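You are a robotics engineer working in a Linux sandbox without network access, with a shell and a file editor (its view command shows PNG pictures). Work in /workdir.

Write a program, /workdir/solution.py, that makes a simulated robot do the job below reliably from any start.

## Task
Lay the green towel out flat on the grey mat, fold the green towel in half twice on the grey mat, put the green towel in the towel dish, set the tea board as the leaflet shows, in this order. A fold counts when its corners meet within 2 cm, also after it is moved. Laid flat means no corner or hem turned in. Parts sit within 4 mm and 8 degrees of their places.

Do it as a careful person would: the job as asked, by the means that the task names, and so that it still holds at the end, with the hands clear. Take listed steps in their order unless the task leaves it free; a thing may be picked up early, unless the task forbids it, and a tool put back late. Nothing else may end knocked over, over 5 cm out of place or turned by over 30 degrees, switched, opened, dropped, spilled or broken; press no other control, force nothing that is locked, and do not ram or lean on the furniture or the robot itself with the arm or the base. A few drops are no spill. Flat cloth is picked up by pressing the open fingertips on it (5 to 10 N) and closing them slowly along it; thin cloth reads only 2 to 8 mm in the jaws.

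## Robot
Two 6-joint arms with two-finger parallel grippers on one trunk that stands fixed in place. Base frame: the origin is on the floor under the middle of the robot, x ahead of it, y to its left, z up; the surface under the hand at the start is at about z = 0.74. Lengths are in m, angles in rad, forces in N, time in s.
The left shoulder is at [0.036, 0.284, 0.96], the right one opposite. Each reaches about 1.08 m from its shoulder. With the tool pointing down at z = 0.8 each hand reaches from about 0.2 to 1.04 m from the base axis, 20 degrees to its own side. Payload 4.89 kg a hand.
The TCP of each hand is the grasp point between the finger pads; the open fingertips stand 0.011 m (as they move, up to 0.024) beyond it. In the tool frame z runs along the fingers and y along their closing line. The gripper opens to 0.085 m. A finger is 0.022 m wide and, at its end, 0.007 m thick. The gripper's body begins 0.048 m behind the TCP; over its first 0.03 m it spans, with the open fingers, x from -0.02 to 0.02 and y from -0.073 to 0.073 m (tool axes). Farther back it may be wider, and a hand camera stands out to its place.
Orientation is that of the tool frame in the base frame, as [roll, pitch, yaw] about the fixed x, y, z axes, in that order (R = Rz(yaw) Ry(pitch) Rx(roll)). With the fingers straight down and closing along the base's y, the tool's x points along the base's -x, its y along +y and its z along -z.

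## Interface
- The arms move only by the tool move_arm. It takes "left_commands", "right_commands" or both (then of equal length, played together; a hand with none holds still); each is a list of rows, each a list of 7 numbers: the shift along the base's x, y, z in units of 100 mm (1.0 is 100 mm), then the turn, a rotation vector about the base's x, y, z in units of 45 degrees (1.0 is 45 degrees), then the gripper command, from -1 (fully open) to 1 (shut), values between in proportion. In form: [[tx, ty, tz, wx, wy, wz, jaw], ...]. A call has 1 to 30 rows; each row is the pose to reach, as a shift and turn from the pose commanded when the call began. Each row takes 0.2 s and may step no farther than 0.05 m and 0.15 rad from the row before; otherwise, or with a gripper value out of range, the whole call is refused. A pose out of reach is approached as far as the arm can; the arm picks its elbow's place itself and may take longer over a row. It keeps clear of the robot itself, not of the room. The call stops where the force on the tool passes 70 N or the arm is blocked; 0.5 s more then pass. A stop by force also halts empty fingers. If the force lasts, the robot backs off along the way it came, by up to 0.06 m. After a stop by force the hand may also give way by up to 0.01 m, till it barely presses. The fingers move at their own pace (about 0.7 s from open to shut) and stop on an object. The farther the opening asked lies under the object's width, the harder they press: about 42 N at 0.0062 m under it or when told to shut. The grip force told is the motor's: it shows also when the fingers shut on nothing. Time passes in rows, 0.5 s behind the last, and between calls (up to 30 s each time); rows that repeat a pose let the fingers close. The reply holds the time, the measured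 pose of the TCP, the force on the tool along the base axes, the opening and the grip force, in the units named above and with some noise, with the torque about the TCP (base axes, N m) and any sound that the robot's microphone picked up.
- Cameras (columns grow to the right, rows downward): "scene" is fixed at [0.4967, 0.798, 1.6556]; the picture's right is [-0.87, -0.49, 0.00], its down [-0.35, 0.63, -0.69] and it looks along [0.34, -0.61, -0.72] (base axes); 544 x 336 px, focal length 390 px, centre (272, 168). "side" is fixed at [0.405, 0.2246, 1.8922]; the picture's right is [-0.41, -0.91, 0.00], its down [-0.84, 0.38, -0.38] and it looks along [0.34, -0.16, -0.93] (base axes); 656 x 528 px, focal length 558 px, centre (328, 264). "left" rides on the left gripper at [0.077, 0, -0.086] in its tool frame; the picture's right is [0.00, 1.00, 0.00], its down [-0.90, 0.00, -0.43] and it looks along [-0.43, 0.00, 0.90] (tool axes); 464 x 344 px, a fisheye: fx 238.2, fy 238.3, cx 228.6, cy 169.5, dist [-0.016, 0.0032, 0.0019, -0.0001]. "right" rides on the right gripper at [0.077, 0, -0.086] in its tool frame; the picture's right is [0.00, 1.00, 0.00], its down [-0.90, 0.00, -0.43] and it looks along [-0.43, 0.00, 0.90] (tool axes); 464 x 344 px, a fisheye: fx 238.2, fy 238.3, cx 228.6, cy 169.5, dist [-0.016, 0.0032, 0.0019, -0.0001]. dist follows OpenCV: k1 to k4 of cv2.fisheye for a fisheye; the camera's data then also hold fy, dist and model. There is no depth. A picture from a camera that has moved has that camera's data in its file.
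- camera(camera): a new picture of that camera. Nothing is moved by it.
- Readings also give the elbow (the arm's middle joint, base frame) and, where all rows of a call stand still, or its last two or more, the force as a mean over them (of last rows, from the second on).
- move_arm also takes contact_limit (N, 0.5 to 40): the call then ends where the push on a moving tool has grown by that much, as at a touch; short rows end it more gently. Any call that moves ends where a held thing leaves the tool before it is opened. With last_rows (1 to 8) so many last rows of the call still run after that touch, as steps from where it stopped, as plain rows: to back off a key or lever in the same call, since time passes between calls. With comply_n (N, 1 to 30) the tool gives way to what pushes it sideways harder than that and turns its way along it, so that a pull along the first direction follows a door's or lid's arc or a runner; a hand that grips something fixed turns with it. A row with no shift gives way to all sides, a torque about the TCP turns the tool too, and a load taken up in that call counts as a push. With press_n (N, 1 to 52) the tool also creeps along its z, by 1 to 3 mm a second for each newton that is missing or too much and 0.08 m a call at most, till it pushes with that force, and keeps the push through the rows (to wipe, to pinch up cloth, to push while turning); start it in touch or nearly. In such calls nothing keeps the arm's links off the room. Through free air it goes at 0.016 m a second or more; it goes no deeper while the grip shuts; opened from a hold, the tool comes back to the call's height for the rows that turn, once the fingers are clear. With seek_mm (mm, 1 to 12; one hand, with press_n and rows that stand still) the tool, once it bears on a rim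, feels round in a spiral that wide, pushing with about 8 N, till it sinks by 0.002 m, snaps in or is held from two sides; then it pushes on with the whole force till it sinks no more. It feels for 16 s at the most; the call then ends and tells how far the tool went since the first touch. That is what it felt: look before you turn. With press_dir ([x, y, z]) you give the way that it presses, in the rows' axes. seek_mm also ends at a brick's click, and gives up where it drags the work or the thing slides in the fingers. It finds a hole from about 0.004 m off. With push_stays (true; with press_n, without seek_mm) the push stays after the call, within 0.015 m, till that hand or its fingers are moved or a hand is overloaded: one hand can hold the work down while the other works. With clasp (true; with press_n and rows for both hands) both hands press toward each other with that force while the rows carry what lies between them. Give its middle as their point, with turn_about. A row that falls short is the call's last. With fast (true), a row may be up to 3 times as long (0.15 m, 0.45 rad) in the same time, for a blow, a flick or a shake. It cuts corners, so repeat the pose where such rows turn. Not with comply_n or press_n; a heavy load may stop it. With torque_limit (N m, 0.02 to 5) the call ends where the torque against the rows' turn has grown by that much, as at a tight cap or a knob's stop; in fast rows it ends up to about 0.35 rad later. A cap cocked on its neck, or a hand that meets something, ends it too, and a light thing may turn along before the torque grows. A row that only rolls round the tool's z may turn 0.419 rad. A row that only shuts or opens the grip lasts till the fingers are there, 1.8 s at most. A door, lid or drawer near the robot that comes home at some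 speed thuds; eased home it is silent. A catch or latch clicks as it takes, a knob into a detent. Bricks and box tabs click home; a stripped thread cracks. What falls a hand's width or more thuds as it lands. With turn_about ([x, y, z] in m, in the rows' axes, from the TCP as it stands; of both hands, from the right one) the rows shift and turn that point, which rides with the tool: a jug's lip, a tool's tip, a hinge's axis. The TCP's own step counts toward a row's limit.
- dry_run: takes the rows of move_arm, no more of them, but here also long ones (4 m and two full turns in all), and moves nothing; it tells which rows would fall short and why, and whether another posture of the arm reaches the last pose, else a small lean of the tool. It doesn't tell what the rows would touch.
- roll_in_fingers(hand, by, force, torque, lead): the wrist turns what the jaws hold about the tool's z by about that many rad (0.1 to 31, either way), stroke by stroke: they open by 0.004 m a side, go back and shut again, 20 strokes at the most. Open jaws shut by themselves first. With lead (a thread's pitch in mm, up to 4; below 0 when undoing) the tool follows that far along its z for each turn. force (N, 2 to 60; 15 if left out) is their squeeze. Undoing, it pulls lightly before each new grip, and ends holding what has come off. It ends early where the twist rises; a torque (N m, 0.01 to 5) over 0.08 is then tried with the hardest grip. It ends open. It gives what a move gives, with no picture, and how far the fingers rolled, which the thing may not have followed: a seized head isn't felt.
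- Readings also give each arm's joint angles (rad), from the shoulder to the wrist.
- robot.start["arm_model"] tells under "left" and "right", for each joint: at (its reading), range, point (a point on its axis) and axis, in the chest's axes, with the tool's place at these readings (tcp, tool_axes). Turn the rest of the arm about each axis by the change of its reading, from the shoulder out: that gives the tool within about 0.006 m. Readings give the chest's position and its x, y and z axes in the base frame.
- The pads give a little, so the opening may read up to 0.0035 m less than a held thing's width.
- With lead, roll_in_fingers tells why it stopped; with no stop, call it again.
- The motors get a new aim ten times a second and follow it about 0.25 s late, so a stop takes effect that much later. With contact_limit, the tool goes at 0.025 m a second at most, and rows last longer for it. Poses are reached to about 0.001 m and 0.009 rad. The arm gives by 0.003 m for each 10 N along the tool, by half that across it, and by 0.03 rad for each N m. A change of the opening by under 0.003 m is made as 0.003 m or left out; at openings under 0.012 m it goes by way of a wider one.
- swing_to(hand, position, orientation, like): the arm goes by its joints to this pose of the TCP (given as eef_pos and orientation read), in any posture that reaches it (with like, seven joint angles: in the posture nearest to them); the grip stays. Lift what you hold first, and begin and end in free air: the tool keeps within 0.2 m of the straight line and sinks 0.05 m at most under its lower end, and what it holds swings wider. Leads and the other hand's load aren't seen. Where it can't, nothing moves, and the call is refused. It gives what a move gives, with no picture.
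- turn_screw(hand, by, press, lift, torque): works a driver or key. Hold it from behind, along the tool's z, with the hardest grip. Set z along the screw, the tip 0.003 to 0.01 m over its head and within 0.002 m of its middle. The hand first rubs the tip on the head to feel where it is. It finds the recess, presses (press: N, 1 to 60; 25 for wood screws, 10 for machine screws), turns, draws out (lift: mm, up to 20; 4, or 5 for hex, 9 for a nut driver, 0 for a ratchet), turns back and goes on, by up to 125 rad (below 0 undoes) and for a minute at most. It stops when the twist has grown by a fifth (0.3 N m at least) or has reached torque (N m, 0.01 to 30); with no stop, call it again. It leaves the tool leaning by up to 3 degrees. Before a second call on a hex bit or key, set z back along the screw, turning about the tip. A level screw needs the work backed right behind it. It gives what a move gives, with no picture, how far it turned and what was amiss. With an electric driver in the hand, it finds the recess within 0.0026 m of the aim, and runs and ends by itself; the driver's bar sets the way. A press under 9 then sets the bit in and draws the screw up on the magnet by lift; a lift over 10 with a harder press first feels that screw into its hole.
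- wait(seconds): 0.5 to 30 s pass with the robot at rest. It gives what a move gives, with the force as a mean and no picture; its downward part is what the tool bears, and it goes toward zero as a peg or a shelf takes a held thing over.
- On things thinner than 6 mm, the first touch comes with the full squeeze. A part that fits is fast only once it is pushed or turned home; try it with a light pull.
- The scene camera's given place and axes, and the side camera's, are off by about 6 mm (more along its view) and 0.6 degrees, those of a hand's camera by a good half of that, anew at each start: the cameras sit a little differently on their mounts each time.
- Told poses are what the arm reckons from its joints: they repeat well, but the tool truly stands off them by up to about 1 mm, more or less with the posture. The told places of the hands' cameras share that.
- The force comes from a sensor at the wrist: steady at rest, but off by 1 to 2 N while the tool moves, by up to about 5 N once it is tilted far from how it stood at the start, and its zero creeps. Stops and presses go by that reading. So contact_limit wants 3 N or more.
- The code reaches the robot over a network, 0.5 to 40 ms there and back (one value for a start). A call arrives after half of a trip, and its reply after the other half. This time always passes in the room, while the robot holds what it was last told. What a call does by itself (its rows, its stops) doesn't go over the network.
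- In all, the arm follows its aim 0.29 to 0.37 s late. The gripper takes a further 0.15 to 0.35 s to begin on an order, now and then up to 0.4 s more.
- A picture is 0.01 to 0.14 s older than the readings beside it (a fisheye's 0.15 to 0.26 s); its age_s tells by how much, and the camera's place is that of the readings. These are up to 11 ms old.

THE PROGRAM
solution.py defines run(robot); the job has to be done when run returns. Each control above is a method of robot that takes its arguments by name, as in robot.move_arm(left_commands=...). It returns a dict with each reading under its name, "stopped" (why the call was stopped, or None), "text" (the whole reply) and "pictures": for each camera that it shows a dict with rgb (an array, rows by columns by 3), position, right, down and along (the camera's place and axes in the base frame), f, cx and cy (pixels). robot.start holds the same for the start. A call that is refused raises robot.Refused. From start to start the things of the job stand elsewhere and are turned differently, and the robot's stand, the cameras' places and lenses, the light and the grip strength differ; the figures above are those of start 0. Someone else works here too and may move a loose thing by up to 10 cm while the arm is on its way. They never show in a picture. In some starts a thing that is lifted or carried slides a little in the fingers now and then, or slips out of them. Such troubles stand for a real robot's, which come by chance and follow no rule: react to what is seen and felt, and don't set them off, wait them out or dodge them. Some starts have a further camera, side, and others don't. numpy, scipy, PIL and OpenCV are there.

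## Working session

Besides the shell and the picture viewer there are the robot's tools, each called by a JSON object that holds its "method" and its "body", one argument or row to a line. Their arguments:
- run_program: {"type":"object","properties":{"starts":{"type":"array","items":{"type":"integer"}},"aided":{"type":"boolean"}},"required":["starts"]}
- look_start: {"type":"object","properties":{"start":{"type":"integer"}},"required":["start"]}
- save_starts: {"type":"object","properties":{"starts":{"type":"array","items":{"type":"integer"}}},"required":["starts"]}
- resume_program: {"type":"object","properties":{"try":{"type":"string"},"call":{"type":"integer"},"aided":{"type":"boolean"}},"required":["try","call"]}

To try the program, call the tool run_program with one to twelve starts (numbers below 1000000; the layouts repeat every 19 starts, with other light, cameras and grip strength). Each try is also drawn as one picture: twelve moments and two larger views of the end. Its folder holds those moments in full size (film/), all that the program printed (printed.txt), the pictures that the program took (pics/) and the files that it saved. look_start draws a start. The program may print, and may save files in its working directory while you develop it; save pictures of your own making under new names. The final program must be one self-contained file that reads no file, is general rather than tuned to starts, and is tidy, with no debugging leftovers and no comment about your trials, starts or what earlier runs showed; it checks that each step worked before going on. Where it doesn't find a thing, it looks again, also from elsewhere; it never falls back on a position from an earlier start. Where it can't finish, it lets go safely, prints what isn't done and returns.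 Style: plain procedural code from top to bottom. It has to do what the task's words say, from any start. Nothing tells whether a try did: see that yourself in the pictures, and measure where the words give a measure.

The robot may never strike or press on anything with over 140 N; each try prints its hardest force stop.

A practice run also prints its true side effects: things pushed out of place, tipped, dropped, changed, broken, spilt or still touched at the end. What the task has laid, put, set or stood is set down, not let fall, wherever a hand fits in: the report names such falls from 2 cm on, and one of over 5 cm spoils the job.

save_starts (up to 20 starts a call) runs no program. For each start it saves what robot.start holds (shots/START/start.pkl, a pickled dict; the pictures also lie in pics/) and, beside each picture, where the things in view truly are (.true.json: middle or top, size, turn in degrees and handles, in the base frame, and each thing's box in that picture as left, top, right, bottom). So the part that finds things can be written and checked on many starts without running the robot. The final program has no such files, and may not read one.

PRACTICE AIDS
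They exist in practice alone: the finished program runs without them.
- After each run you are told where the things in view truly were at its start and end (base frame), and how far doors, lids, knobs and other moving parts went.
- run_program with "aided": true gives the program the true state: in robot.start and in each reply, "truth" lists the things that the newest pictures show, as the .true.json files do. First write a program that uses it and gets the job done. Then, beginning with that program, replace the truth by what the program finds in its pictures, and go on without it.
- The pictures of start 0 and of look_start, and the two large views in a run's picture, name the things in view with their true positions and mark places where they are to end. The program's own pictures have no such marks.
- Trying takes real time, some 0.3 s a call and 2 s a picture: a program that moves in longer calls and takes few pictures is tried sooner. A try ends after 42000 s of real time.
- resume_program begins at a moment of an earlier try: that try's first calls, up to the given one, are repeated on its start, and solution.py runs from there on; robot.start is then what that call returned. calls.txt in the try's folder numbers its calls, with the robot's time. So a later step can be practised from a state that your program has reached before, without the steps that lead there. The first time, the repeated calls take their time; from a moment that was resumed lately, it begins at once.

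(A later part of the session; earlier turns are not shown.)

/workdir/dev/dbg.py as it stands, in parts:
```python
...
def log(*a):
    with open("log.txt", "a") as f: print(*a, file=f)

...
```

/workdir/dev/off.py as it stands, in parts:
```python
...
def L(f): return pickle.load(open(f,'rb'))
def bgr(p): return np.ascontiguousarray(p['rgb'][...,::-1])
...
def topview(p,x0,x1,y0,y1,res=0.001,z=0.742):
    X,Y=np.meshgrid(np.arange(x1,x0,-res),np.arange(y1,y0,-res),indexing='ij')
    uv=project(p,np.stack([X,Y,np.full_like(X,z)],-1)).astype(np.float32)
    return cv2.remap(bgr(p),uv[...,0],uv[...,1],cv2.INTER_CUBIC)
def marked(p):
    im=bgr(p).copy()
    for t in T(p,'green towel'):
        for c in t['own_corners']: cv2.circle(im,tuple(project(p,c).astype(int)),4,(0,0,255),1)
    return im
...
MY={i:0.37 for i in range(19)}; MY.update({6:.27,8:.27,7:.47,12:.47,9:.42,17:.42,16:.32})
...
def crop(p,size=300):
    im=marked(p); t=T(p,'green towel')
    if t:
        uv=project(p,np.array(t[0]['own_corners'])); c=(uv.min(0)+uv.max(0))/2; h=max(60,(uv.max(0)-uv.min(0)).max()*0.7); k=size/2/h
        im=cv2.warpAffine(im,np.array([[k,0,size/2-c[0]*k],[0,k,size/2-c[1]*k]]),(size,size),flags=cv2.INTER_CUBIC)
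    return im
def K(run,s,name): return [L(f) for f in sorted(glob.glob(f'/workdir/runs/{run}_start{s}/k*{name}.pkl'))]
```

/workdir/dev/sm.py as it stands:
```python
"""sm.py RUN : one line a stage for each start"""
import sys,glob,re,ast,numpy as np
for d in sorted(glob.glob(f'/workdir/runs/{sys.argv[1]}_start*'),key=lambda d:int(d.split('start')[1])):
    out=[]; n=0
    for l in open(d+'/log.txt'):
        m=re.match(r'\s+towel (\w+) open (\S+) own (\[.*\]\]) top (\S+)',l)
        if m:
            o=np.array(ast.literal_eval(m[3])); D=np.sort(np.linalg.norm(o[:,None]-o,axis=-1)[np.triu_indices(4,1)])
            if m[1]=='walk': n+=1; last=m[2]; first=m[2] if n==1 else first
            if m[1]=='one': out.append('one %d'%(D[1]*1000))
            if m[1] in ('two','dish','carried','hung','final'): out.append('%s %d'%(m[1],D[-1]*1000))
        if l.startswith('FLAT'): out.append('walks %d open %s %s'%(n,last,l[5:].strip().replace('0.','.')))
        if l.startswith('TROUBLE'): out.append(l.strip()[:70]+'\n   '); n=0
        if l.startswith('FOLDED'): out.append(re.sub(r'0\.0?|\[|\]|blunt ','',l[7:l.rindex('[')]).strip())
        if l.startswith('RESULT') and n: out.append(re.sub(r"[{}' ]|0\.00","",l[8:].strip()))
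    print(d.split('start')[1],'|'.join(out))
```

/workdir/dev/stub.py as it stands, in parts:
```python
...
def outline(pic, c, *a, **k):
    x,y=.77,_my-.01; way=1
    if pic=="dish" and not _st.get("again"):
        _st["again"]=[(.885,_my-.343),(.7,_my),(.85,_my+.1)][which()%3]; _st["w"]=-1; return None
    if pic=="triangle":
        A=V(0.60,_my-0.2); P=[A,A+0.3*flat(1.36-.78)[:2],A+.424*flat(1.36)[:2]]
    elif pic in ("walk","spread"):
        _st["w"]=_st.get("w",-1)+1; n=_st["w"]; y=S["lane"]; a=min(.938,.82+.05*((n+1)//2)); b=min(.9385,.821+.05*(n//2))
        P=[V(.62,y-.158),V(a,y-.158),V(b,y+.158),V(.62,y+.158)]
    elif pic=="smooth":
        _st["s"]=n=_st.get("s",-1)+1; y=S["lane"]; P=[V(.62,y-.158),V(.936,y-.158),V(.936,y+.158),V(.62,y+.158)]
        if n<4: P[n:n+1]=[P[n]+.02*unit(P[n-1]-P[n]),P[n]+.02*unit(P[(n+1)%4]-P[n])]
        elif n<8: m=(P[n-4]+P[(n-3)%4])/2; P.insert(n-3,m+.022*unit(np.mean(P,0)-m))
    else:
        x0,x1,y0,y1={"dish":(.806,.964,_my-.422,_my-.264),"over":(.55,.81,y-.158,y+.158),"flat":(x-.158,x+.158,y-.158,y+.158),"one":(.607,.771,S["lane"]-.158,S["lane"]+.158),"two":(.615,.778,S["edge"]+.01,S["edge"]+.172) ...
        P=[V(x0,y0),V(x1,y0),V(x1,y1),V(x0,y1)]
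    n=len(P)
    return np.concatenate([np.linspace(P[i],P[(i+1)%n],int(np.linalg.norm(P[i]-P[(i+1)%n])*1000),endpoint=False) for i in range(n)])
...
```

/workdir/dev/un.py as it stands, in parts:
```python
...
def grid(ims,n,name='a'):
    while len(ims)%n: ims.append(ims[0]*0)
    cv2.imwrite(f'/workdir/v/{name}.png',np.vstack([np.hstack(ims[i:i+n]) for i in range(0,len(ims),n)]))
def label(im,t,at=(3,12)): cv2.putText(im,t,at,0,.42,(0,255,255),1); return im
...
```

{"method": "run_program", "body": {
  "starts": [133,135,136,137,138,140,141,143,144,114,128,107],
  "aided": true
}}

```text
start 133: the program ran to its end; ended at 166 s after 84 calls; force stops 0; side effects: none; picture: runs/085_start133/film.png
truly, at the start (base frame, m): green towel middle [0.973, -0.197, 0.758], its own corners [[0.983, -0.15, 0.741], [1.053, -0.249, 0.766], [0.984, -0.303, 0.741], [0.864, -0.089, 0.741]], 32% lying open; grey mat top [0.81, 0.37, 0.741], turned -90.0 degrees; towel dish top [0.885, 0.027, 0.744], turned -90.0 degrees; tea board middle [0.643, 0.024, 0.75], turned 92.0 degrees; clay teapot middle [0.761, -0.162, 0.766], turned -94.0 degrees; tea strainer middle [0.716, -0.289, 0.759], turned -172.0 degrees; teapot lid middle [0.779, -0.257, 0.756], turned -94.0 degrees; tasting cup middle [0.653, -0.111, 0.757], turned 87.0 degrees; tasting cup middle [0.642, -0.185, 0.757], turned -84.0 degrees; tasting cup middle [0.64, -0.26, 0.757], turned -64.0 degrees; leaflet middle [0.57, -0.447, 0.873], turned 0.0 degrees; brown sugar jar middle [0.605, -0.605, 0.807], turned 0.0 degrees
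truly, at the end (base frame, m): green towel middle [0.613, 0.306, 0.706], its own corners [[0.697, 0.121, 0.741], [0.768, 0.429, 0.742], [0.556, 0.483, 0.632], [0.567, 0.185, 0.566]], 58% lying open; grey mat top [0.81, 0.37, 0.741], turned -90.0 degrees; towel dish top [0.885, 0.027, 0.744], turned -90.0 degrees; tea board middle [0.643, 0.024, 0.75], turned 92.0 degrees; clay teapot middle [0.761, -0.162, 0.766], turned -94.0 degrees; tea strainer middle [0.716, -0.289, 0.759], turned -172.0 degrees; teapot lid middle [0.779, -0.257, 0.756], turned -94.0 degrees; tasting cup middle [0.653, -0.111, 0.757], turned 87.0 degrees; tasting cup middle [0.642, -0.185, 0.757], turned -84.0 degrees; tasting cup middle [0.64, -0.26, 0.757], turned -64.0 degrees; towel dish middle [0.885, 0.027, 0.75], turned -90.0 degrees; leaflet middle [0.57, -0.447, 0.873], turned 0.0 degrees
put_towel_away, attempt 1: the towel did not come down spread out

start 135: the program ran to its end; ended at 478 s after 253 calls; force stops 0; side effects: none; picture: runs/085_start135/film.png
truly, at the start (base frame, m): green towel middle [0.919, -0.218, 0.76], its own corners [[0.963, -0.148, 0.741], [0.989, -0.276, 0.741], [0.889, -0.207, 0.781], [0.885, -0.114, 0.741]], 26% lying open; grey mat top [0.81, 0.37, 0.741], turned -90.0 degrees; towel dish top [0.885, 0.027, 0.744], turned -90.0 degrees; tea board middle [0.671, 0.03, 0.75], turned -100.0 degrees; clay teapot middle [0.712, -0.158, 0.766], turned -95.0 degrees; tea strainer middle [0.71, -0.261, 0.759], turned -91.0 degrees; teapot lid middle [0.784, -0.267, 0.756], turned -69.0 degrees; tasting cup middle [0.636, -0.12, 0.757], turned -82.0 degrees; tasting cup middle [0.63, -0.193, 0.757], turned 175.0 degrees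; tasting cup middle [0.616, -0.28, 0.757], turned -101.0 degrees; leaflet middle [0.57, -0.447, 0.873], turned 0.0 degrees; towel dish middle [0.885, 0.027, 0.75], turned -90.0 degrees
truly, at the end (base frame, m): green towel middle [0.866, 0.048, 0.749], its own corners [[0.79, 0.119, 0.749], [0.802, 0.117, 0.752], [0.824, 0.124, 0.755], [0.811, 0.124, 0.747]], 25% lying open; grey mat top [0.81, 0.37, 0.741], turned -90.0 degrees; towel dish top [0.885, 0.027, 0.744], turned -90.0 degrees; tea board middle [0.671, 0.03, 0.75], turned -100.0 degrees; clay teapot middle [0.712, -0.158, 0.766], turned -95.0 degrees; tea strainer middle [0.71, -0.261, 0.759], turned -91.0 degrees; teapot lid middle [0.784, -0.267, 0.756], turned -69.0 degrees; tasting cup middle [0.636, -0.12, 0.757], turned -82.0 degrees; tasting cup middle [0.63, -0.193, 0.757], turned 175.0 degrees; tasting cup middle [0.616, -0.28, 0.757], turned -101.0 degrees; towel dish middle [0.885, 0.027, 0.75], turned -90.0 degrees; leaflet middle [1.15, -0.012, 0.873], turned -86.0 degrees; leaflet middle [0.57, -0.447, 0.873], turned 0.0 degrees
lies folded

start 136: the program ran to its end; ended at 522 s after 267 calls; force stops 0; side effects: none; picture: runs/085_start136/film.png
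truly, at the start (base frame, m): green towel middle [0.945, -0.203, 0.764], its own corners [[0.981, -0.145, 0.762], [1.006, -0.266, 0.741], [0.917, -0.206, 0.796], [0.934, -0.113, 0.741]], 25% lying open; grey mat top [0.81, 0.37, 0.741], turned -90.0 degrees; towel dish top [0.885, 0.027, 0.744], turned -90.0 degrees; tea board middle [0.668, 0.039, 0.75], turned -86.0 degrees; clay teapot middle [0.71, -0.15, 0.766], turned -102.0 degrees; tea strainer middle [0.72, -0.275, 0.759], turned 125.0 degrees; teapot lid middle [0.804, -0.28, 0.756], turned -96.0 degrees; tasting cup middle [0.625, -0.101, 0.757], turned -92.0 degrees; tasting cup middle [0.619, -0.171, 0.757], turned -87.0 degrees; tasting cup middle [0.635, -0.269, 0.757], turned -79.0 degrees; leaflet middle [0.57, -0.447, 0.873], turned 0.0 degrees; brown sugar jar middle [0.605, -0.605, 0.807], turned 0.0 degrees
truly, at the end (base frame, m): green towel middle [0.881, 0.029, 0.75], its own corners [[0.821, 0.112, 0.754], [0.813, 0.11, 0.753], [0.816, 0.117, 0.746], [0.83, 0.116, 0.745]], 26% lying open; grey mat top [0.81, 0.37, 0.741], turned -90.0 degrees; towel dish top [0.885, 0.027, 0.744], turned -90.0 degrees; tea board middle [0.668, 0.039, 0.75], turned -86.0 degrees; clay teapot middle [0.71, -0.15, 0.766], turned -102.0 degrees; tea strainer middle [0.72, -0.275, 0.759], turned 125.0 degrees; teapot lid middle [0.804, -0.28, 0.756], turned -96.0 degrees; tasting cup middle [0.625, -0.101, 0.757], turned -92.0 degrees; tasting cup middle [0.619, -0.171, 0.757], turned -87.0 degrees; tasting cup middle [0.635, -0.269, 0.757], turned -79.0 degrees; towel dish middle [0.885, 0.027, 0.75], turned -90.0 degrees; leaflet middle [1.149, -0.102, 0.873], turned -88.0 degrees; leaflet middle [0.57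, -0.447, 0.873], turned 0.0 degrees
lies folded

start 137: the program ran to its end; ended at 443 s after 223 calls; force stops 0; side effects: none; picture: runs/085_start137/film.png
truly, at the start (base frame, m): green towel middle [0.939, -0.208, 0.761], its own corners [[0.978, -0.146, 0.741], [1.016, -0.274, 0.741], [0.872, -0.194, 0.767], [0.874, -0.117, 0.741]], 26% lying open; grey mat top [0.81, 0.37, 0.741], turned -90.0 degrees; towel dish top [0.885, 0.027, 0.744], turned -90.0 degrees; tea board middle [0.676, 0.118, 0.751], turned -179.0 degrees; clay teapot middle [0.705, -0.164, 0.766], turned -89.0 degrees; tea strainer middle [0.696, -0.267, 0.759], turned -53.0 degrees; teapot lid middle [0.778, -0.276, 0.756], turned -174.0 degrees; tasting cup middle [0.666, -0.066, 0.757], turned -114.0 degrees; tasting cup middle [0.618, -0.192, 0.757], turned -73.0 degrees; tasting cup middle [0.617, -0.295, 0.757], turned -126.0 degrees; leaflet middle [0.57, -0.447, 0.873], turned 0.0 degrees; brown sugar jar middle [0.605, -0.605, 0.807], turned 0.0 degrees
truly, at the end (base frame, m): green towel middle [0.885, 0.038, 0.751], its own corners [[0.832, 0.123, 0.754], [0.819, 0.119, 0.749], [0.824, 0.123, 0.749], [0.838, 0.123, 0.745]], 26% lying open; grey mat top [0.81, 0.37, 0.741], turned -90.0 degrees; towel dish top [0.885, 0.025, 0.744], turned -90.0 degrees; tea board middle [0.676, 0.117, 0.751], turned -179.0 degrees; clay teapot middle [0.705, -0.164, 0.766], turned -89.0 degrees; tea strainer middle [0.696, -0.267, 0.759], turned -53.0 degrees; teapot lid middle [0.778, -0.276, 0.756], turned -174.0 degrees; tasting cup middle [0.666, -0.066, 0.757], turned -114.0 degrees; tasting cup middle [0.618, -0.192, 0.757], turned -73.0 degrees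; tasting cup middle [0.617, -0.295, 0.757], turned -126.0 degrees; towel dish middle [0.885, 0.025, 0.75], turned -90.0 degrees; leaflet middle [1.196, -0.021, 0.873], turned -92.0 degrees; leaflet middle [0.57, -0.447, 0.873], turned 0.0 degrees
lies folded

start 138: the program ran to its end; ended at 554 s after 279 calls; force stops 0; side effects: none; picture: runs/085_start138/film.png
truly, at the start (base frame, m): green towel middle [0.935, -0.214, 0.759], its own corners [[0.974, -0.144, 0.741], [0.998, -0.277, 0.741], [0.902, -0.191, 0.776], [0.895, -0.11, 0.741]], 26% lying open; grey mat top [0.81, 0.37, 0.741], turned -90.0 degrees; towel dish top [0.885, 0.027, 0.744], turned -90.0 degrees; tea board middle [0.676, 0.032, 0.75], turned -82.0 degrees; clay teapot middle [0.726, -0.143, 0.766], turned 94.0 degrees; tea strainer middle [0.732, -0.299, 0.759], turned 3.0 degrees; teapot lid middle [0.779, -0.237, 0.756], turned -95.0 degrees; tasting cup middle [0.651, -0.119, 0.757], turned -86.0 degrees; tasting cup middle [0.622, -0.186, 0.757], turned -79.0 degrees; tasting cup middle [0.649, -0.269, 0.757], turned -10.0 degrees; leaflet middle [0.57, -0.446, 0.873], turned 0.0 degrees; brown sugar jar middle [0.605, -0.605, 0.807], turned 0.0 degrees
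truly, at the end (base frame, m): green towel middle [0.872, 0.041, 0.749], its own corners [[0.806, 0.125, 0.751], [0.819, 0.124, 0.746], [0.799, 0.124, 0.745], [0.796, 0.123, 0.748]], 26% lying open; grey mat top [0.81, 0.37, 0.741], turned -90.0 degrees; towel dish top [0.885, 0.027, 0.744], turned -90.0 degrees; tea board middle [0.676, 0.032, 0.75], turned -82.0 degrees; clay teapot middle [0.726, -0.143, 0.766], turned 94.0 degrees; tea strainer middle [0.732, -0.299, 0.759], turned 3.0 degrees; teapot lid middle [0.779, -0.237, 0.756], turned -95.0 degrees; tasting cup middle [0.651, -0.119, 0.757], turned -86.0 degrees; tasting cup middle [0.622, -0.186, 0.757], turned -79.0 degrees; tasting cup middle [0.649, -0.269, 0.757], turned -10.0 degrees; towel dish middle [0.885, 0.027, 0.75], turned -90.0 degrees; leaflet middle [1.17, -0.025, 0.873], turned -88.0 degrees; leaflet middle [0.57, -0.446, 0.873], turned 0.0 degrees
lies folded

start 140: the program ran to its end; ended at 342 s after 175 calls; force stops 0; side effects: tea cloth is still touched; picture: runs/085_start140/film.png
truly, at the start (base frame, m): green towel middle [0.939, -0.115, 0.761], its own corners [[0.97, -0.043, 0.741], [1.022, -0.169, 0.741], [0.902, -0.136, 0.789], [0.889, -0.007, 0.741]], 31% lying open; grey mat top [0.81, 0.47, 0.741], turned -90.0 degrees; towel dish top [0.885, 0.127, 0.744], turned -90.0 degrees; tea board middle [0.656, 0.155, 0.75], turned -98.0 degrees; clay teapot middle [0.738, -0.051, 0.766], turned -70.0 degrees; tea strainer middle [0.709, -0.165, 0.759], turned -95.0 degrees; teapot lid middle [0.771, -0.174, 0.756], turned -93.0 degrees; tasting cup middle [0.645, 0.01, 0.757], turned -102.0 degrees; tasting cup middle [0.617, -0.105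, 0.757], turned 25.0 degrees; tasting cup middle [0.64, -0.188, 0.757], turned 108.0 degrees; leaflet middle [0.57, -0.347, 0.873], turned 0.0 degrees; brown sugar jar middle [0.605, -0.505, 0.807], turned 0.0 degrees; pump collar middle [0.495, -0.53, 0.755], turned 0.0 degrees; towel dish middle [0.885, 0.127, 0.75], turned -90.0 degrees
truly, at the end (base frame, m): green towel middle [0.696, 0.432, 0.751], its own corners [[0.77, 0.306, 0.744], [0.775, 0.554, 0.745], [0.78, 0.563, 0.742], [0.777, 0.294, 0.742]], 45% lying open; grey mat top [0.81, 0.47, 0.741], turned -90.0 degrees; towel dish top [0.885, 0.127, 0.744], turned -90.0 degrees; tea board middle [0.656, 0.155, 0.75], turned -98.0 degrees; clay teapot middle [0.738, -0.051, 0.766], turned -70.0 degrees; tea strainer middle [0.709, -0.165, 0.759], turned -95.0 degrees; teapot lid middle [0.771, -0.174, 0.756], turned -93.0 degrees; tasting cup middle [0.645, 0.01, 0.757], turned -102.0 degrees; tasting cup middle [0.617, -0.105, 0.757], turned 25.0 degrees; tasting cup middle [0.64, -0.188, 0.757], turned 108.0 degrees; towel dish middle [0.885, 0.127, 0.75], turned -90.0 degrees; red staff t-shirt middle [0.787, 0.793, 0.786], its own corners (two of the hem, then the upper outer ends) [[0.829, 0.892, 0.742], [0.811, 0.86, 0.741], [0.747, 0.89, 0.77], [0.761, 0.89, 0.744]], the middle of its top edge [0.765, 0.735, 0.818], 12% lying open
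put_towel_away, attempt 1: only one layer of the folded towel was pinched

start 141: the program ran to its end; ended at 174 s after 84 calls; force stops 0; side effects: none; picture: runs/085_start141/film.png
truly, at the start (base frame, m): green towel middle [0.936, -0.315, 0.76], its own corners [[0.974, -0.25, 0.741], [1.013, -0.382, 0.741], [0.925, -0.318, 0.785], [0.909, -0.203, 0.742]], 25% lying open; grey mat top [0.81, 0.27, 0.741], turned -90.0 degrees; towel dish top [0.885, -0.073, 0.744], turned -90.0 degrees; tea board middle [0.652, -0.04, 0.75], turned 97.0 degrees; clay teapot middle [0.702, -0.227, 0.766], turned -98.0 degrees; tea strainer middle [0.684, -0.373, 0.759], turned -75.0 degrees; teapot lid middle [0.79, -0.361, 0.756], turned -102.0 degrees; tasting cup middle [0.613, -0.197, 0.757], turned 180.0 degrees; tasting cup middle [0.611, -0.284, 0.757], turned 61.0 degrees; tasting cup middle [0.617, -0.378, 0.757], turned -81.0 degrees; leaflet middle [0.57, -0.546, 0.873], turned 0.0 degrees; red staff t-shirt middle [0.786, 0.594, 0.786], its own corners (two of the hem, then the upper outer ends) [[0.829, 0.692, 0.742], [0.811, 0.66, 0.741], [0.747, 0.69, 0.77], [0.761, 0.69, 0.744]], the middle of its top edge [0.764, 0.535, 0.818], 12% lying open
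truly, at the end (base frame, m): green towel middle [0.657, 0.249, 0.737], its own corners [[0.806, 0.401, 0.742], [0.552, 0.372, 0.666], [0.541, 0.163, 0.664], [0.763, 0.129, 0.743]], 66% lying open; grey mat top [0.81, 0.27, 0.741], turned -90.0 degrees; towel dish top [0.885, -0.073, 0.744], turned -90.0 degrees; tea board middle [0.652, -0.04, 0.75], turned 97.0 degrees; clay teapot middle [0.702, -0.227, 0.766], turned -98.0 degrees; tea strainer middle [0.684, -0.373, 0.759], turned -75.0 degrees; teapot lid middle [0.79, -0.361, 0.756], turned -102.0 degrees; tasting cup middle [0.613, -0.197, 0.757], turned 180.0 degrees; tasting cup middle [0.611, -0.284, 0.757], turned 61.0 degrees; tasting cup middle [0.617, -0.378, 0.757], turned -81.0 degrees; towel dish middle [0.885, -0.073, 0.75], turned -90.0 degrees; leaflet middle [0.57, -0.546, 0.873], turned 0.0 degrees
put_towel_away, attempt 1: the towel did not come down spread out

start 143: the program ran to its end; ended at 77 s after 41 calls; force stops 0; side effects: tea cloth is still touched; picture: runs/085_start143/film.png
truly, at the start (base frame, m): green towel middle [0.951, -0.22, 0.761], its own corners [[0.994, -0.16, 0.757], [1.011, -0.279, 0.741], [0.875, -0.205, 0.746], [0.92, -0.127, 0.741]], 22% lying open; grey mat top [0.81, 0.37, 0.741], turned -90.0 degrees; towel dish top [0.885, 0.027, 0.744], turned -90.0 degrees; tea board middle [0.676, 0.023, 0.75], turned -94.0 degrees; clay teapot middle [0.729, -0.165, 0.766], turned -84.0 degrees; tea strainer middle [0.711, -0.275, 0.759], turned -11.0 degrees; teapot lid middle [0.777, -0.262, 0.756], turned 84.0 degrees; tasting cup middle [0.642, -0.123, 0.757], turned -104.0 degrees; tasting cup middle [0.603, -0.197, 0.757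], turned 97.0 degrees; tasting cup middle [0.634, -0.263, 0.757], turned -91.0 degrees; leaflet middle [0.57, -0.447, 0.873], turned 0.0 degrees; brown sugar jar middle [0.605, -0.605, 0.807], turned 0.0 degrees; towel dish middle [0.885, 0.027, 0.75], turned -90.0 degrees
truly, at the end (base frame, m): green towel middle [0.797, 0.197, 1.2], its own corners [[0.787, 0.319, 1.206], [0.856, 0.24, 1.064], [0.803, 0.11, 1.133], [0.776, 0.188, 1.165]], 17% lying open; grey mat top [0.81, 0.37, 0.741], turned -90.0 degrees; towel dish top [0.885, 0.027, 0.744], turned -90.0 degrees; tea board middle [0.676, 0.023, 0.75], turned -94.0 degrees; clay teapot middle [0.729, -0.165, 0.766], turned -84.0 degrees; tea strainer middle [0.711, -0.275, 0.759], turned -11.0 degrees; teapot lid middle [0.777, -0.262, 0.756], turned 84.0 degrees; tasting cup middle [0.642, -0.123, 0.757], turned -104.0 degrees; tasting cup middle [0.603, -0.197, 0.757], turned 97.0 degrees; tasting cup middle [0.634, -0.263, 0.757], turned -91.0 degrees
put_towel_away, attempt 1: the towel slipped out of the fingers

start 144: the program ran to its end; ended at 346 s after 166 calls; force stops 0; side effects: tea cloth is still touched; picture: runs/085_start144/film.png
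truly, at the start (base frame, m): green towel middle [0.939, -0.206, 0.759], its own corners [[0.977, -0.138, 0.741], [1.004, -0.266, 0.741], [0.918, -0.182, 0.778], [0.899, -0.108, 0.741]], 24% lying open; grey mat top [0.81, 0.37, 0.741], turned -90.0 degrees; towel dish top [0.885, 0.027, 0.744], turned -90.0 degrees; tea board middle [0.679, 0.022, 0.75], turned -91.0 degrees; clay teapot middle [0.704, -0.154, 0.766], turned 91.0 degrees; tea strainer middle [0.732, -0.251, 0.759], turned 156.0 degrees; teapot lid middle [0.808, -0.271, 0.756], turned -81.0 degrees; tasting cup middle [0.618, -0.108, 0.757], turned -95.0 degrees; tasting cup middle [0.605, -0.182, 0.757], turned 79.0 degrees; tasting cup middle [0.62, -0.256, 0.757], turned 82.0 degrees; leaflet middle [0.57, -0.446, 0.873], turned 0.0 degrees; brown sugar jar middle [0.605, -0.605, 0.807], turned 0.0 degrees; pump collar middle [0.495, -0.63, 0.755], turned 0.0 degrees
truly, at the end (base frame, m): green towel middle [0.697, 0.336, 0.751], its own corners [[0.782, 0.46, 0.744], [0.766, 0.206, 0.744], [0.768, 0.196, 0.743], [0.782, 0.462, 0.742]], 43% lying open; grey mat top [0.81, 0.37, 0.741], turned -90.0 degrees; towel dish top [0.885, 0.027, 0.744], turned -90.0 degrees; tea board middle [0.679, 0.022, 0.75], turned -91.0 degrees; clay teapot middle [0.704, -0.154, 0.766], turned 91.0 degrees; tea strainer middle [0.732, -0.251, 0.759], turned 156.0 degrees; teapot lid middle [0.808, -0.271, 0.756], turned -81.0 degrees; tasting cup middle [0.618, -0.108, 0.757], turned -95.0 degrees; tasting cup middle [0.605, -0.182, 0.757], turned 79.0 degrees; tasting cup middle [0.62, -0.256, 0.757], turned 82.0 degrees; towel dish middle [0.885, 0.027, 0.75], turned -90.0 degrees; red staff t-shirt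 middle [0.786, 0.694, 0.786], its own corners (two of the hem, then the upper outer ends) [[0.829, 0.792, 0.742], [0.811, 0.76, 0.741], [0.747, 0.79, 0.77], [0.761, 0.79, 0.744]], the middle of its top edge [0.764, 0.635, 0.818], 12% lying open
put_towel_away, attempt 1: only one layer of the folded towel was pinched

start 114: the program ran to its end; ended at 316 s after 171 calls; force stops 0; side effects: none; picture: runs/085_start114/film.png
truly, at the start (base frame, m): green towel middle [0.973, -0.197, 0.758], its own corners [[0.983, -0.15, 0.741], [1.054, -0.248, 0.766], [0.984, -0.303, 0.741], [0.864, -0.089, 0.741]], 32% lying open; grey mat top [0.81, 0.37, 0.741], turned -90.0 degrees; towel dish top [0.885, 0.027, 0.744], turned -90.0 degrees; tea board middle [0.643, 0.024, 0.75], turned 92.0 degrees; clay teapot middle [0.761, -0.162, 0.766], turned -94.0 degrees; tea strainer middle [0.717, -0.288, 0.759], turned -172.0 degrees; teapot lid middle [0.779, -0.257, 0.756], turned -94.0 degrees; tasting cup middle [0.653, -0.111, 0.757], turned 88.0 degrees; tasting cup middle [0.642, -0.184, 0.757], turned -84.0 degrees; tasting cup middle [0.64, -0.259, 0.757], turned -64.0 degrees; leaflet middle [0.57, -0.446, 0.873], turned 0.0 degrees; brown sugar jar middle [0.605, -0.605, 0.807], turned 0.0 degrees
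truly, at the end (base frame, m): green towel middle [0.753, 0.304, 0.744], its own corners [[0.916, 0.178, 0.742], [0.897, 0.471, 0.742], [0.587, 0.434, 0.744], [0.636, 0.227, 0.742]], 89% lying open; grey mat top [0.81, 0.37, 0.741], turned -90.0 degrees; towel dish top [0.885, 0.027, 0.744], turned -90.0 degrees; tea board middle [0.643, 0.024, 0.75], turned 92.0 degrees; clay teapot middle [0.761, -0.162, 0.766], turned -94.0 degrees; tea strainer middle [0.717, -0.288, 0.759], turned -172.0 degrees; teapot lid middle [0.779, -0.257, 0.756], turned -94.0 degrees; tasting cup middle [0.653, -0.111, 0.757], turned 88.0 degrees; tasting cup middle [0.642, -0.184, 0.757], turned -84.0 degrees; tasting cup middle [0.64, -0.259, 0.757], turned -64.0 degrees; towel dish middle [0.885, 0.027, 0.75], turned -90.0 degrees; leaflet middle [0.57, -0.446, 0.873], turned 0.0 degrees
put_towel_away, attempt 1: the towel does not lie flat on the mat

start 128: the program ran to its end; ended at 389 s after 198 calls; force stops 0; side effects: none; picture: runs/085_start128/film.png
truly, at the start (base frame, m): green towel middle [0.929, -0.216, 0.761], its own corners [[0.987, -0.157, 0.741], [1.016, -0.286, 0.741], [0.912, -0.205, 0.788], [0.885, -0.114, 0.741]], 26% lying open; grey mat top [0.81, 0.37, 0.741], turned -90.0 degrees; towel dish top [0.885, 0.027, 0.744], turned -90.0 degrees; tea board middle [0.675, 0.047, 0.75], turned -90.0 degrees; clay teapot middle [0.729, -0.132, 0.766], turned -97.0 degrees; tea strainer middle [0.72, -0.251, 0.759], turned 19.0 degrees; teapot lid middle [0.786, -0.284, 0.756], turned -87.0 degrees; tasting cup middle [0.613, -0.095, 0.757], turned 24.0 degrees; tasting cup middle [0.618, -0.188, 0.757], turned -99.0 degrees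; tasting cup middle [0.624, -0.257, 0.757], turned -91.0 degrees; leaflet middle [0.57, -0.447, 0.873], turned 0.0 degrees; towel dish middle [0.885, 0.027, 0.75], turned -90.0 degrees; brown sugar jar middle [0.605, -0.605, 0.807], turned 0.0 degrees
truly, at the end (base frame, m): green towel middle [0.887, 0.029, 0.749], its own corners [[0.832, 0.114, 0.75], [0.834, 0.118, 0.746], [0.826, 0.116, 0.746], [0.825, 0.115, 0.747]], 26% lying open; grey mat top [0.81, 0.37, 0.741], turned -90.0 degrees; towel dish top [0.884, 0.024, 0.744], turned -91.0 degrees; tea board middle [0.675, 0.047, 0.75], turned -90.0 degrees; clay teapot middle [0.729, -0.132, 0.766], turned -97.0 degrees; tea strainer middle [0.72, -0.251, 0.759], turned 19.0 degrees; teapot lid middle [0.786, -0.284, 0.756], turned -87.0 degrees; tasting cup middle [0.613, -0.095, 0.757], turned 24.0 degrees; tasting cup middle [0.618, -0.188, 0.757], turned -99.0 degrees; tasting cup middle [0.624, -0.257, 0.757], turned -91.0 degrees; towel dish middle [0.884, 0.024, 0.75], turned -91.0 degrees; leaflet middle [1.176, -0.02, 0.873], turned -92.0 degrees; leaflet middle [0.57, -0.447, 0.873], turned 0.0 degrees
lies folded

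start 107: the program ran to its end; ended at 341 s after 171 calls; force stops 0; side effects: tea cloth is still touched; picture: runs/085_start107/film.png
truly, at the start (base frame, m): green towel middle [0.932, -0.106, 0.761], its own corners [[0.981, -0.043, 0.741], [1.011, -0.173, 0.743], [0.91, -0.126, 0.792], [0.903, 0.003, 0.742]], 30% lying open; grey mat top [0.81, 0.47, 0.741], turned -90.0 degrees; towel dish top [0.885, 0.127, 0.744], turned -90.0 degrees; tea board middle [0.666, 0.113, 0.75], turned -93.0 degrees; clay teapot middle [0.733, -0.051, 0.766], turned -96.0 degrees; tea strainer middle [0.716, -0.174, 0.759], turned 15.0 degrees; teapot lid middle [0.794, -0.188, 0.756], turned -88.0 degrees; tasting cup middle [0.625, -0.02, 0.757], turned 85.0 degrees; tasting cup middle [0.649, -0.096, 0.757], turned -89.0 degrees; tasting cup middle [0.629, -0.174, 0.757], turned -87.0 degrees; pump barrel middle [0.436, -0.655, 0.814], turned 0.0 degrees; pump collar middle [0.495, -0.53, 0.755], turned 0.0 degrees; pump plunger middle [0.548, -0.655, 0.785], turned 0.0 degrees; parts drainer middle [0.52, -0.655, 0.764], turned 0.0 degrees; brown sugar jar middle [0.605, -0.505, 0.807], turned 0.0 degrees; leaflet middle [0.57, -0.347, 0.873], turned 0.0 degrees
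truly, at the end (base frame, m): green towel middle [0.693, 0.424, 0.749], its own corners [[0.76, 0.287, 0.746], [0.768, 0.562, 0.744], [0.768, 0.574, 0.742], [0.772, 0.273, 0.742]], 48% lying open; grey mat top [0.81, 0.47, 0.741], turned -90.0 degrees; towel dish top [0.885, 0.127, 0.744], turned -90.0 degrees; tea board middle [0.666, 0.113, 0.75], turned -93.0 degrees; clay teapot middle [0.733, -0.051, 0.766], turned -96.0 degrees; tea strainer middle [0.716, -0.174, 0.759], turned 15.0 degrees; teapot lid middle [0.794, -0.188, 0.756], turned -88.0 degrees; tasting cup middle [0.625, -0.02, 0.757], turned 85.0 degrees; tasting cup middle [0.649, -0.096, 0.757], turned -89.0 degrees; tasting cup middle [0.629, -0.174, 0.757], turned -87.0 degrees; towel dish middle [0.885, 0.127, 0.75], turned -90.0 degrees; red staff t-shirt middle [0.787, 0.793, 0.786], its own corners (two of the hem, then the upper outer ends) [[0.829, 0.892, 0.742], [0.811, 0.86, 0.741], [0.747, 0.89, 0.77], [0.761, 0.89, 0.744]], the middle of its top edge [0.765, 0.735, 0.818], 12% lying open
put_towel_away, attempt 1: only one layer of the folded towel was pinched
```

```bash
cd /workdir; python3 - <<'E'
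s=open('dev/sm.py').read()
s=s.replace("if l.startswith('RESULT') and n:","""if l.startswith('REGRIP'): out.append('RG %.1f'%(1000*float(l[7:])))
        if l.startswith('SPLAY') and 'None' not in l: out.append('sp %.0f/%.0f'%(1000*float(l[6:]),D[-1]*1000))
        if l.startswith('   stroke'): out.append('k'+l.split()[1]+'u'*(l.split()[2] in('1','True')))
        if l.startswith('RESULT') and n:""").replace("'carried','hung',","").replace("        if l.startswith('FOLDED')","        if 0 and l.startswith('FOLDED')").replace("if m[1]=='walk': n+=1;","if m[1] in('walk','smooth'): n+=m[1]=='walk';")
open('dev/sm.py','w').write(s)
E
python3 dev/sm.py 085; cat > /tmp/r1.py <<'E'
exec(open('/workdir/dev/un.py').read())
ims=[]
for s in sys.argv[2:]:
    for n in ('stood','ridge','regrip','lifted'):
        im=bgr(K(sys.argv[1],s,n)[0])[90:270,133:328]; ims.append(label(np.clip(255*(im/np.percentile(im,97))**.8,0,255).astype(np.uint8),f'{s} {n}'))
grid(ims,8)
E
rm -f v/a.png; python3 /tmp/r1.py 085 140 144 107 135 136 137 138 128
```

```text
107 walks 7 open 1.0 [.316 .314] blunt .006 strokes 0|l:3,r:22|one 3|l:19,r:22|RG 2.2|TROUBLE only one layer of the folded towel was pinched
   
114 k0|k8u|k1|k0|k0|k0|k0|k0u|TROUBLE the towel does not lie flat on the mat
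   
128 walks 6 open 0.99 [.314 .311] blunt .005 strokes 0|l:24,r:24|one 4|l:29,r:19|RG 3.2|two 16|sp 7/16|l:35|dish 9|sp 9/10
133 TROUBLE the towel did not come down spread out
   
135 k8u|walks 6 open 1.0 [.309 .308] blunt .005 strokes 1|l:27,r:27|one 4|l:3,r:27|RG 3.0|two 26|sp 21/27|sp 15/27|sp 13/28|l:23|l:53|dish 34|sp 32/35|sp 24/32|sp 16/35|sp 14/35
136 walks 6 open 0.99 [.316 .313] blunt .007 strokes 0|l:23,r:23|one 12|l:29,r:23|RG 3.6|two 20|sp 19/21|sp 11/22|l:23|l:36|dish 19|sp 12/20
137 k0|walks 6 open 1.0 [.312 .31 ] blunt .005 strokes 1|l:27,r:27|one 4|l:41,r:24|RG 4.1|two 18|sp 14/19|sp 11/19|l:32|dish 18|sp 15/18|sp 14/20
138 k4u|k4|k4u|k4|k4u|walks 6 open 1.0 [.314 .313] blunt .004 strokes 5|l:29,r:25|one 4|l:29,r:21|RG 4.0|two 19|sp 19/19|sp 16/27|sp 14/33|l:0.0|l:32|dish 23|sp 16/23|sp 15/22|sp 12/23
140 walks 6 open 0.99 [.313 .313] blunt .004 strokes 0|l:25,r:2|one 3|l:2,r:25|RG 2.5|TROUBLE only one layer of the folded towel was pinched
   
141 TROUBLE the towel did not come down spread out
   
143 TROUBLE the towel slipped out of the fingers
   
144 walks 5 open 1.0 [.313 .31 ] blunt .005 strokes 0|l:28,r:19|one 5|l:25,r:19|RG 2.5|TROUBLE only one layer of the folded towel was pinched
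   
```

View /workdir/v/a.png

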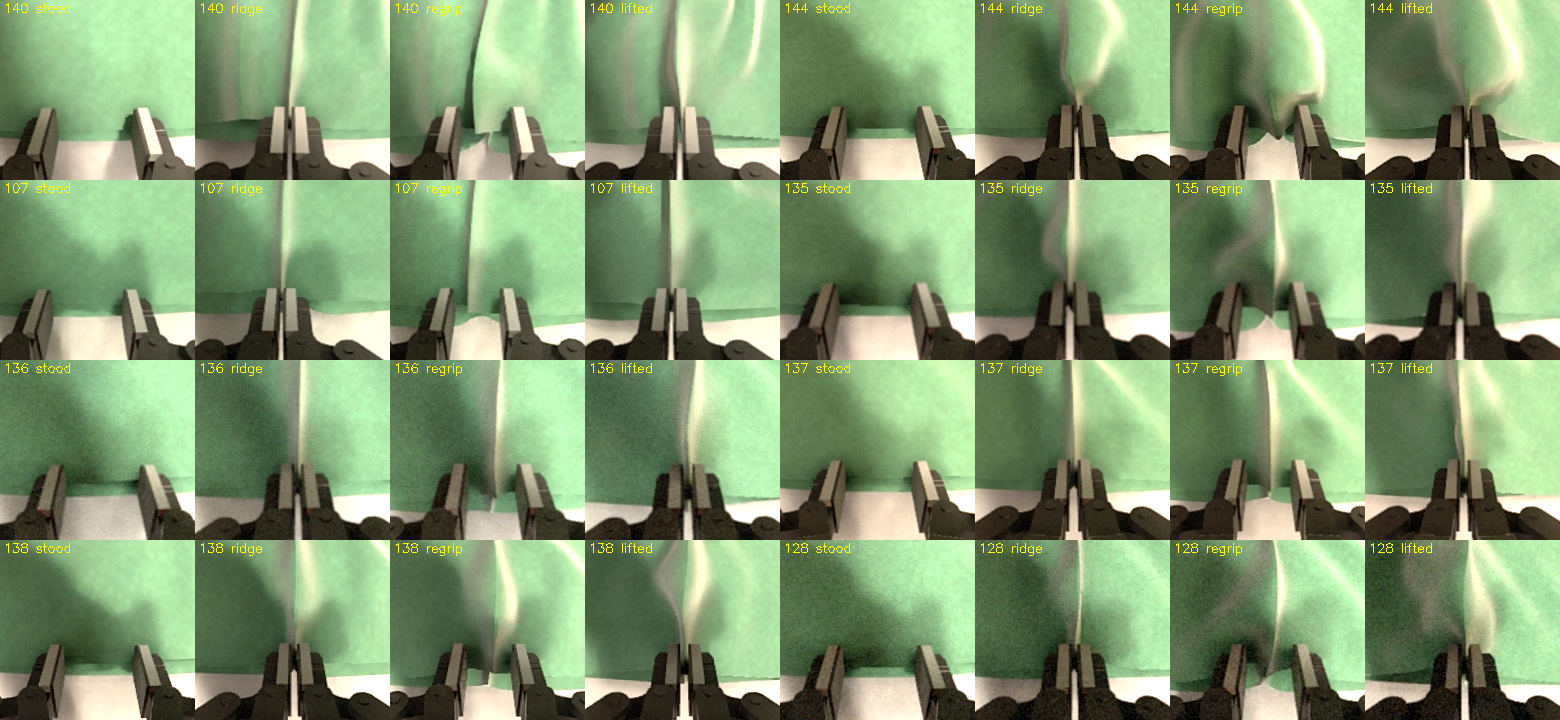

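```bash
cd /workdir; cat > /tmp/l2.py <<'E'
import sys,glob,re,ast,numpy as np
for s in sys.argv[2:]:
    print(s,'   B | I1 | I2 | T   (x,y,z from I1)'); on=False
    for l in open(f'/workdir/runs/{sys.argv[1]}_start{s}/log.txt'):
        m=re.match(r'\s+towel (\w+) open \S+ own (\[\[.*\]\])',l)
        if m:
            o=np.array(ast.literal_eval(m[2]))*1000
            if m[1] in('walk','smooth'): i=lambda v:int(np.argmax(o@v)); order=[i([1,-1,0]),i([-1,-1,0]),i([-1,1,0]),i([1,1,0])]; on=False
            if m[1]=='stood': on=True
            if on and m[1] in('hung','placed','cornermat','cornerdish','gathered','carried'):
                q=o[order]; print('  %-10s'%m[1],' | '.join('%4.0f%4.0f%4.0f'%tuple(c-q[1]*(k!=1)) for k,c in enumerate(q)),end='' if 'corner' in m[1] else '\n')
        if l.startswith('   splay'): print(l[8:].rstrip())
E
python3 /tmp/l2.py 085 135 136 137 138 128
```

```text
135    B | I1 | I2 | T   (x,y,z from I1)
  hung         -1  -4  18 |  527 336 700 |    0  -7  -2 |  -12 -14  15
  placed       20   1   1 |  622 340 742 |   -6  -6   1 |    9 -13   5
  cornermat    21   1   1 |  625 340 742 |   -5  -6   2 |   10 -13   5 left -1.3 10.1 near -7.3 10.7
  cornermat    21   1   1 |  625 340 742 |   -5  -6   1 |    4  -9   4 left -2.2 6.8 near -7.0 5.3
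  cornermat    21   1   1 |  625 340 742 |   -6  -6   1 |    3  -7   4 left -1.3 8.0 near -7.9 1.4
  gathered     21   1   2 |  625 340 742 |   -7 -14   1 |    4 -17   4
  gathered     21   1   2 |  625 340 742 |   -7 -14   1 |    4 -17   4
  carried      19   1   1 |  722 245 742 |   -8 -20   2 |    3 -25   5
  carried      20   2   1 |  808 120 746 |   -6 -21   0 |    7 -24   4
  cornerdish   20   2   1 |  808 120 746 |   -6 -21   0 |    7 -24   4 left -5.5 21.2 near -4.6 9.2
  cornerdish   22   0   3 |  807 124 746 |   -7 -14  -1 |    5 -17   4 left -4.6 12.5 near -5.2 9.2
  cornerdish   15   0   7 |  815 124 746 |  -19  -6   1 |   -7  -9   5 left -5.5 1.4 near -1.6 11.9
  cornerdish   13   0   8 |  811 124 747 |  -21  -5   2 |   -9  -7   5 left -4.9 0.2 near -1.3 11.0
136    B | I1 | I2 | T   (x,y,z from I1)
  hung         14  -5  19 |  511 332 696 |  -14  -9   4 |  -15  -9  17
  placed       18   1  -1 |  621 336 743 |    0  -5   9 |   13  -3   9
  cornermat    17   1  -1 |  622 335 743 |    0  -5   9 |   13  -3   9 left -1.9 3.5 near -3.4 14.3
  cornermat    18   1   0 |  621 335 742 |   -3  -3   7 |    5  -1   8 left -2.5 1.4 near -6.4 4.1
  gathered     17   1   0 |  622 333 742 |   -3  -3   7 |    6  -1   8
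  gathered     16   1   0 |  623 333 742 |   -3  -4   7 |    6  -2   8
  carried      15  -2  -1 |  733 240 743 |   -3  -8   7 |    5  -7   8
  carried      14  -1  -1 |  816 117 746 |   -3  -7   6 |    5  -5   7
  cornerdish   14  -1  -1 |  816 117 746 |   -3  -7   7 |    5  -5   8 left -3.7 3.5 near -2.8 5.9
137    B | I1 | I2 | T   (x,y,z from I1)
  hung          6  -9  16 |  535 373 699 |  -14  -9  -2 |  -29  -2  12
  placed       18  -1   0 |  618 378 742 |    0  -6   3 |   14   1   6
  cornermat    18  -1   0 |  618 377 742 |    0  -6   3 |   14   1   7 left -0.7 -0.4 near -1.9 12.2
  cornermat    18  -1   0 |  618 377 742 |    0  -6   3 |   10   0   6 left -0.7 -0.4 near -2.5 8.0
  gathered     18   0   0 |  618 376 742 |    0  -6   3 |   11   0   6
  carried      16  -3  -1 |  744 276 743 |   -4 -10   2 |    9  -8   5
  carried      15   0  -6 |  827 124 758 |   -2  -7  -4 |   10  -3  -2
  cornerdish   15   0  -6 |  827 123 758 |   -2  -7  -4 |   10  -3  -2 left -7.0 -2.5 near -4.6 7.4
  cornerdish   14   0  -4 |  824 123 749 |   -5  -4   0 |    8   0   5 left -6.1 -1.0 near -2.2 9.5
138    B | I1 | I2 | T   (x,y,z from I1)
  hung         -2  -7  17 |  521 332 698 |  -12 -12  -2 |  -16 -10  14
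  placed       19  -2   0 |  619 333 742 |    0  -1   4 |   14   2   7
  cornermat    18  -2   0 |  624 332 742 |   -1  -1   4 |   13   1   8 left -1.6 3.2 near -2.8 15.2
  cornermat    23  -2   0 |  619 332 742 |   -4  -1   4 |   10   3   8 left -2.8 1.1 near -3.1 12.5
  cornermat    28  -2   0 |  614 332 742 |   -5   0   3 |    8   4   6 left -4.6 -2.2 near -2.2 11.3
  gathered     28  -2   0 |  614 332 742 |   -5   0   3 |    8   4   5
  gathered     26   0   0 |  616 329 742 |   -4   0   2 |    9   4   6
  carried      21  -2   1 |  720 229 742 |   -4  -3   5 |    9  -2   8
  carried      20  -1   1 |  811 117 745 |   -3  -1   3 |    7   0   6
  cornerdish   20  -1   1 |  811 117 745 |   -3  -1   3 |    7   0   7 left -4.6 4.1 near -2.2 10.1
  cornerdish   20   0   1 |  805 121 745 |   -2  -1   3 |    8   1   6 left -5.2 1.7 near -2.2 9.8
  cornerdish   20   0   1 |  799 124 745 |   -3  -1   3 |    7   1   6 left -4.6 -2.5 near -1.6 10.1
128    B | I1 | I2 | T   (x,y,z from I1)
  hung         18  -9  14 |  520 329 701 |   -1  -4   1 |  -15  -6   6
  placed       14  -3   0 |  623 328 742 |   -1   1   1 |    5   0   4
  cornermat    15   0   0 |  623 324 742 |   -1   1   1 |    5   0   4 left -2.8 -0.1 near -2.5 4.1
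  gathered     15   0   0 |  623 323 742 |   -1   0   1 |    7   0   4
  carried       9  -2   0 |  749 239 742 |   -1   0   2 |    5  -4   5
  carried       7   2   0 |  827 119 746 |   -2  -1   1 |    5  -3   4
  cornerdish    8   2   0 |  826 116 746 |   -1  -1   1 |    6  -2   4 left -4.0 0.2 near -2.5 5.0
```

```bash
cd /workdir && cat > /tmp/seq.py <<'E'
"""seq.py RUN N STARTS -- names: all pictures of these names, N to a row"""
exec(open('/workdir/dev/un.py').read())
i=sys.argv.index('--'); N=int(sys.argv[2]); W=1560//N; ims=[]
for s in sys.argv[3:i]:
    my=MY[int(s)%19]; row=[]
    for f in sorted(glob.glob(f'/workdir/runs/{sys.argv[1]}_start{s}/k*.pkl')):
        n=f[:-4].split('_')[-1]
        if n not in sys.argv[i+1:]: continue
        p=L(f); q=dict(p); q['rgb']=marked(p)[...,::-1]
        if n in('triangle','spread','walk','smooth'): im=topview(q,.52,1.0,my-.27,my+.21,.0016)
        elif n in('one','staggered','two'): im=topview(q,.53,.91,my-.23,my+.15,.0012)
        elif n=='dish': im=topview(q,.745,1.025,my-.483,my-.203,.0009,.752)
        elif n in('hang','missed'): im=crop(p)
        else: im=marked(p)[:,60:404]
        row.append(label(cv2.resize(np.clip(255*(im/255.)**.75,0,255).astype(np.uint8),(W,W),interpolation=cv2.INTER_AREA),s+' '+n))
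    ims+=row+[row[0]*0]*(-len(row)%N)
grid(ims,N)
E
rm -f v/a.png; python3 /tmp/seq.py 085 10 133 141 114 -- triangle sheet laid spread walk smooth
```

```text
(no output)
```

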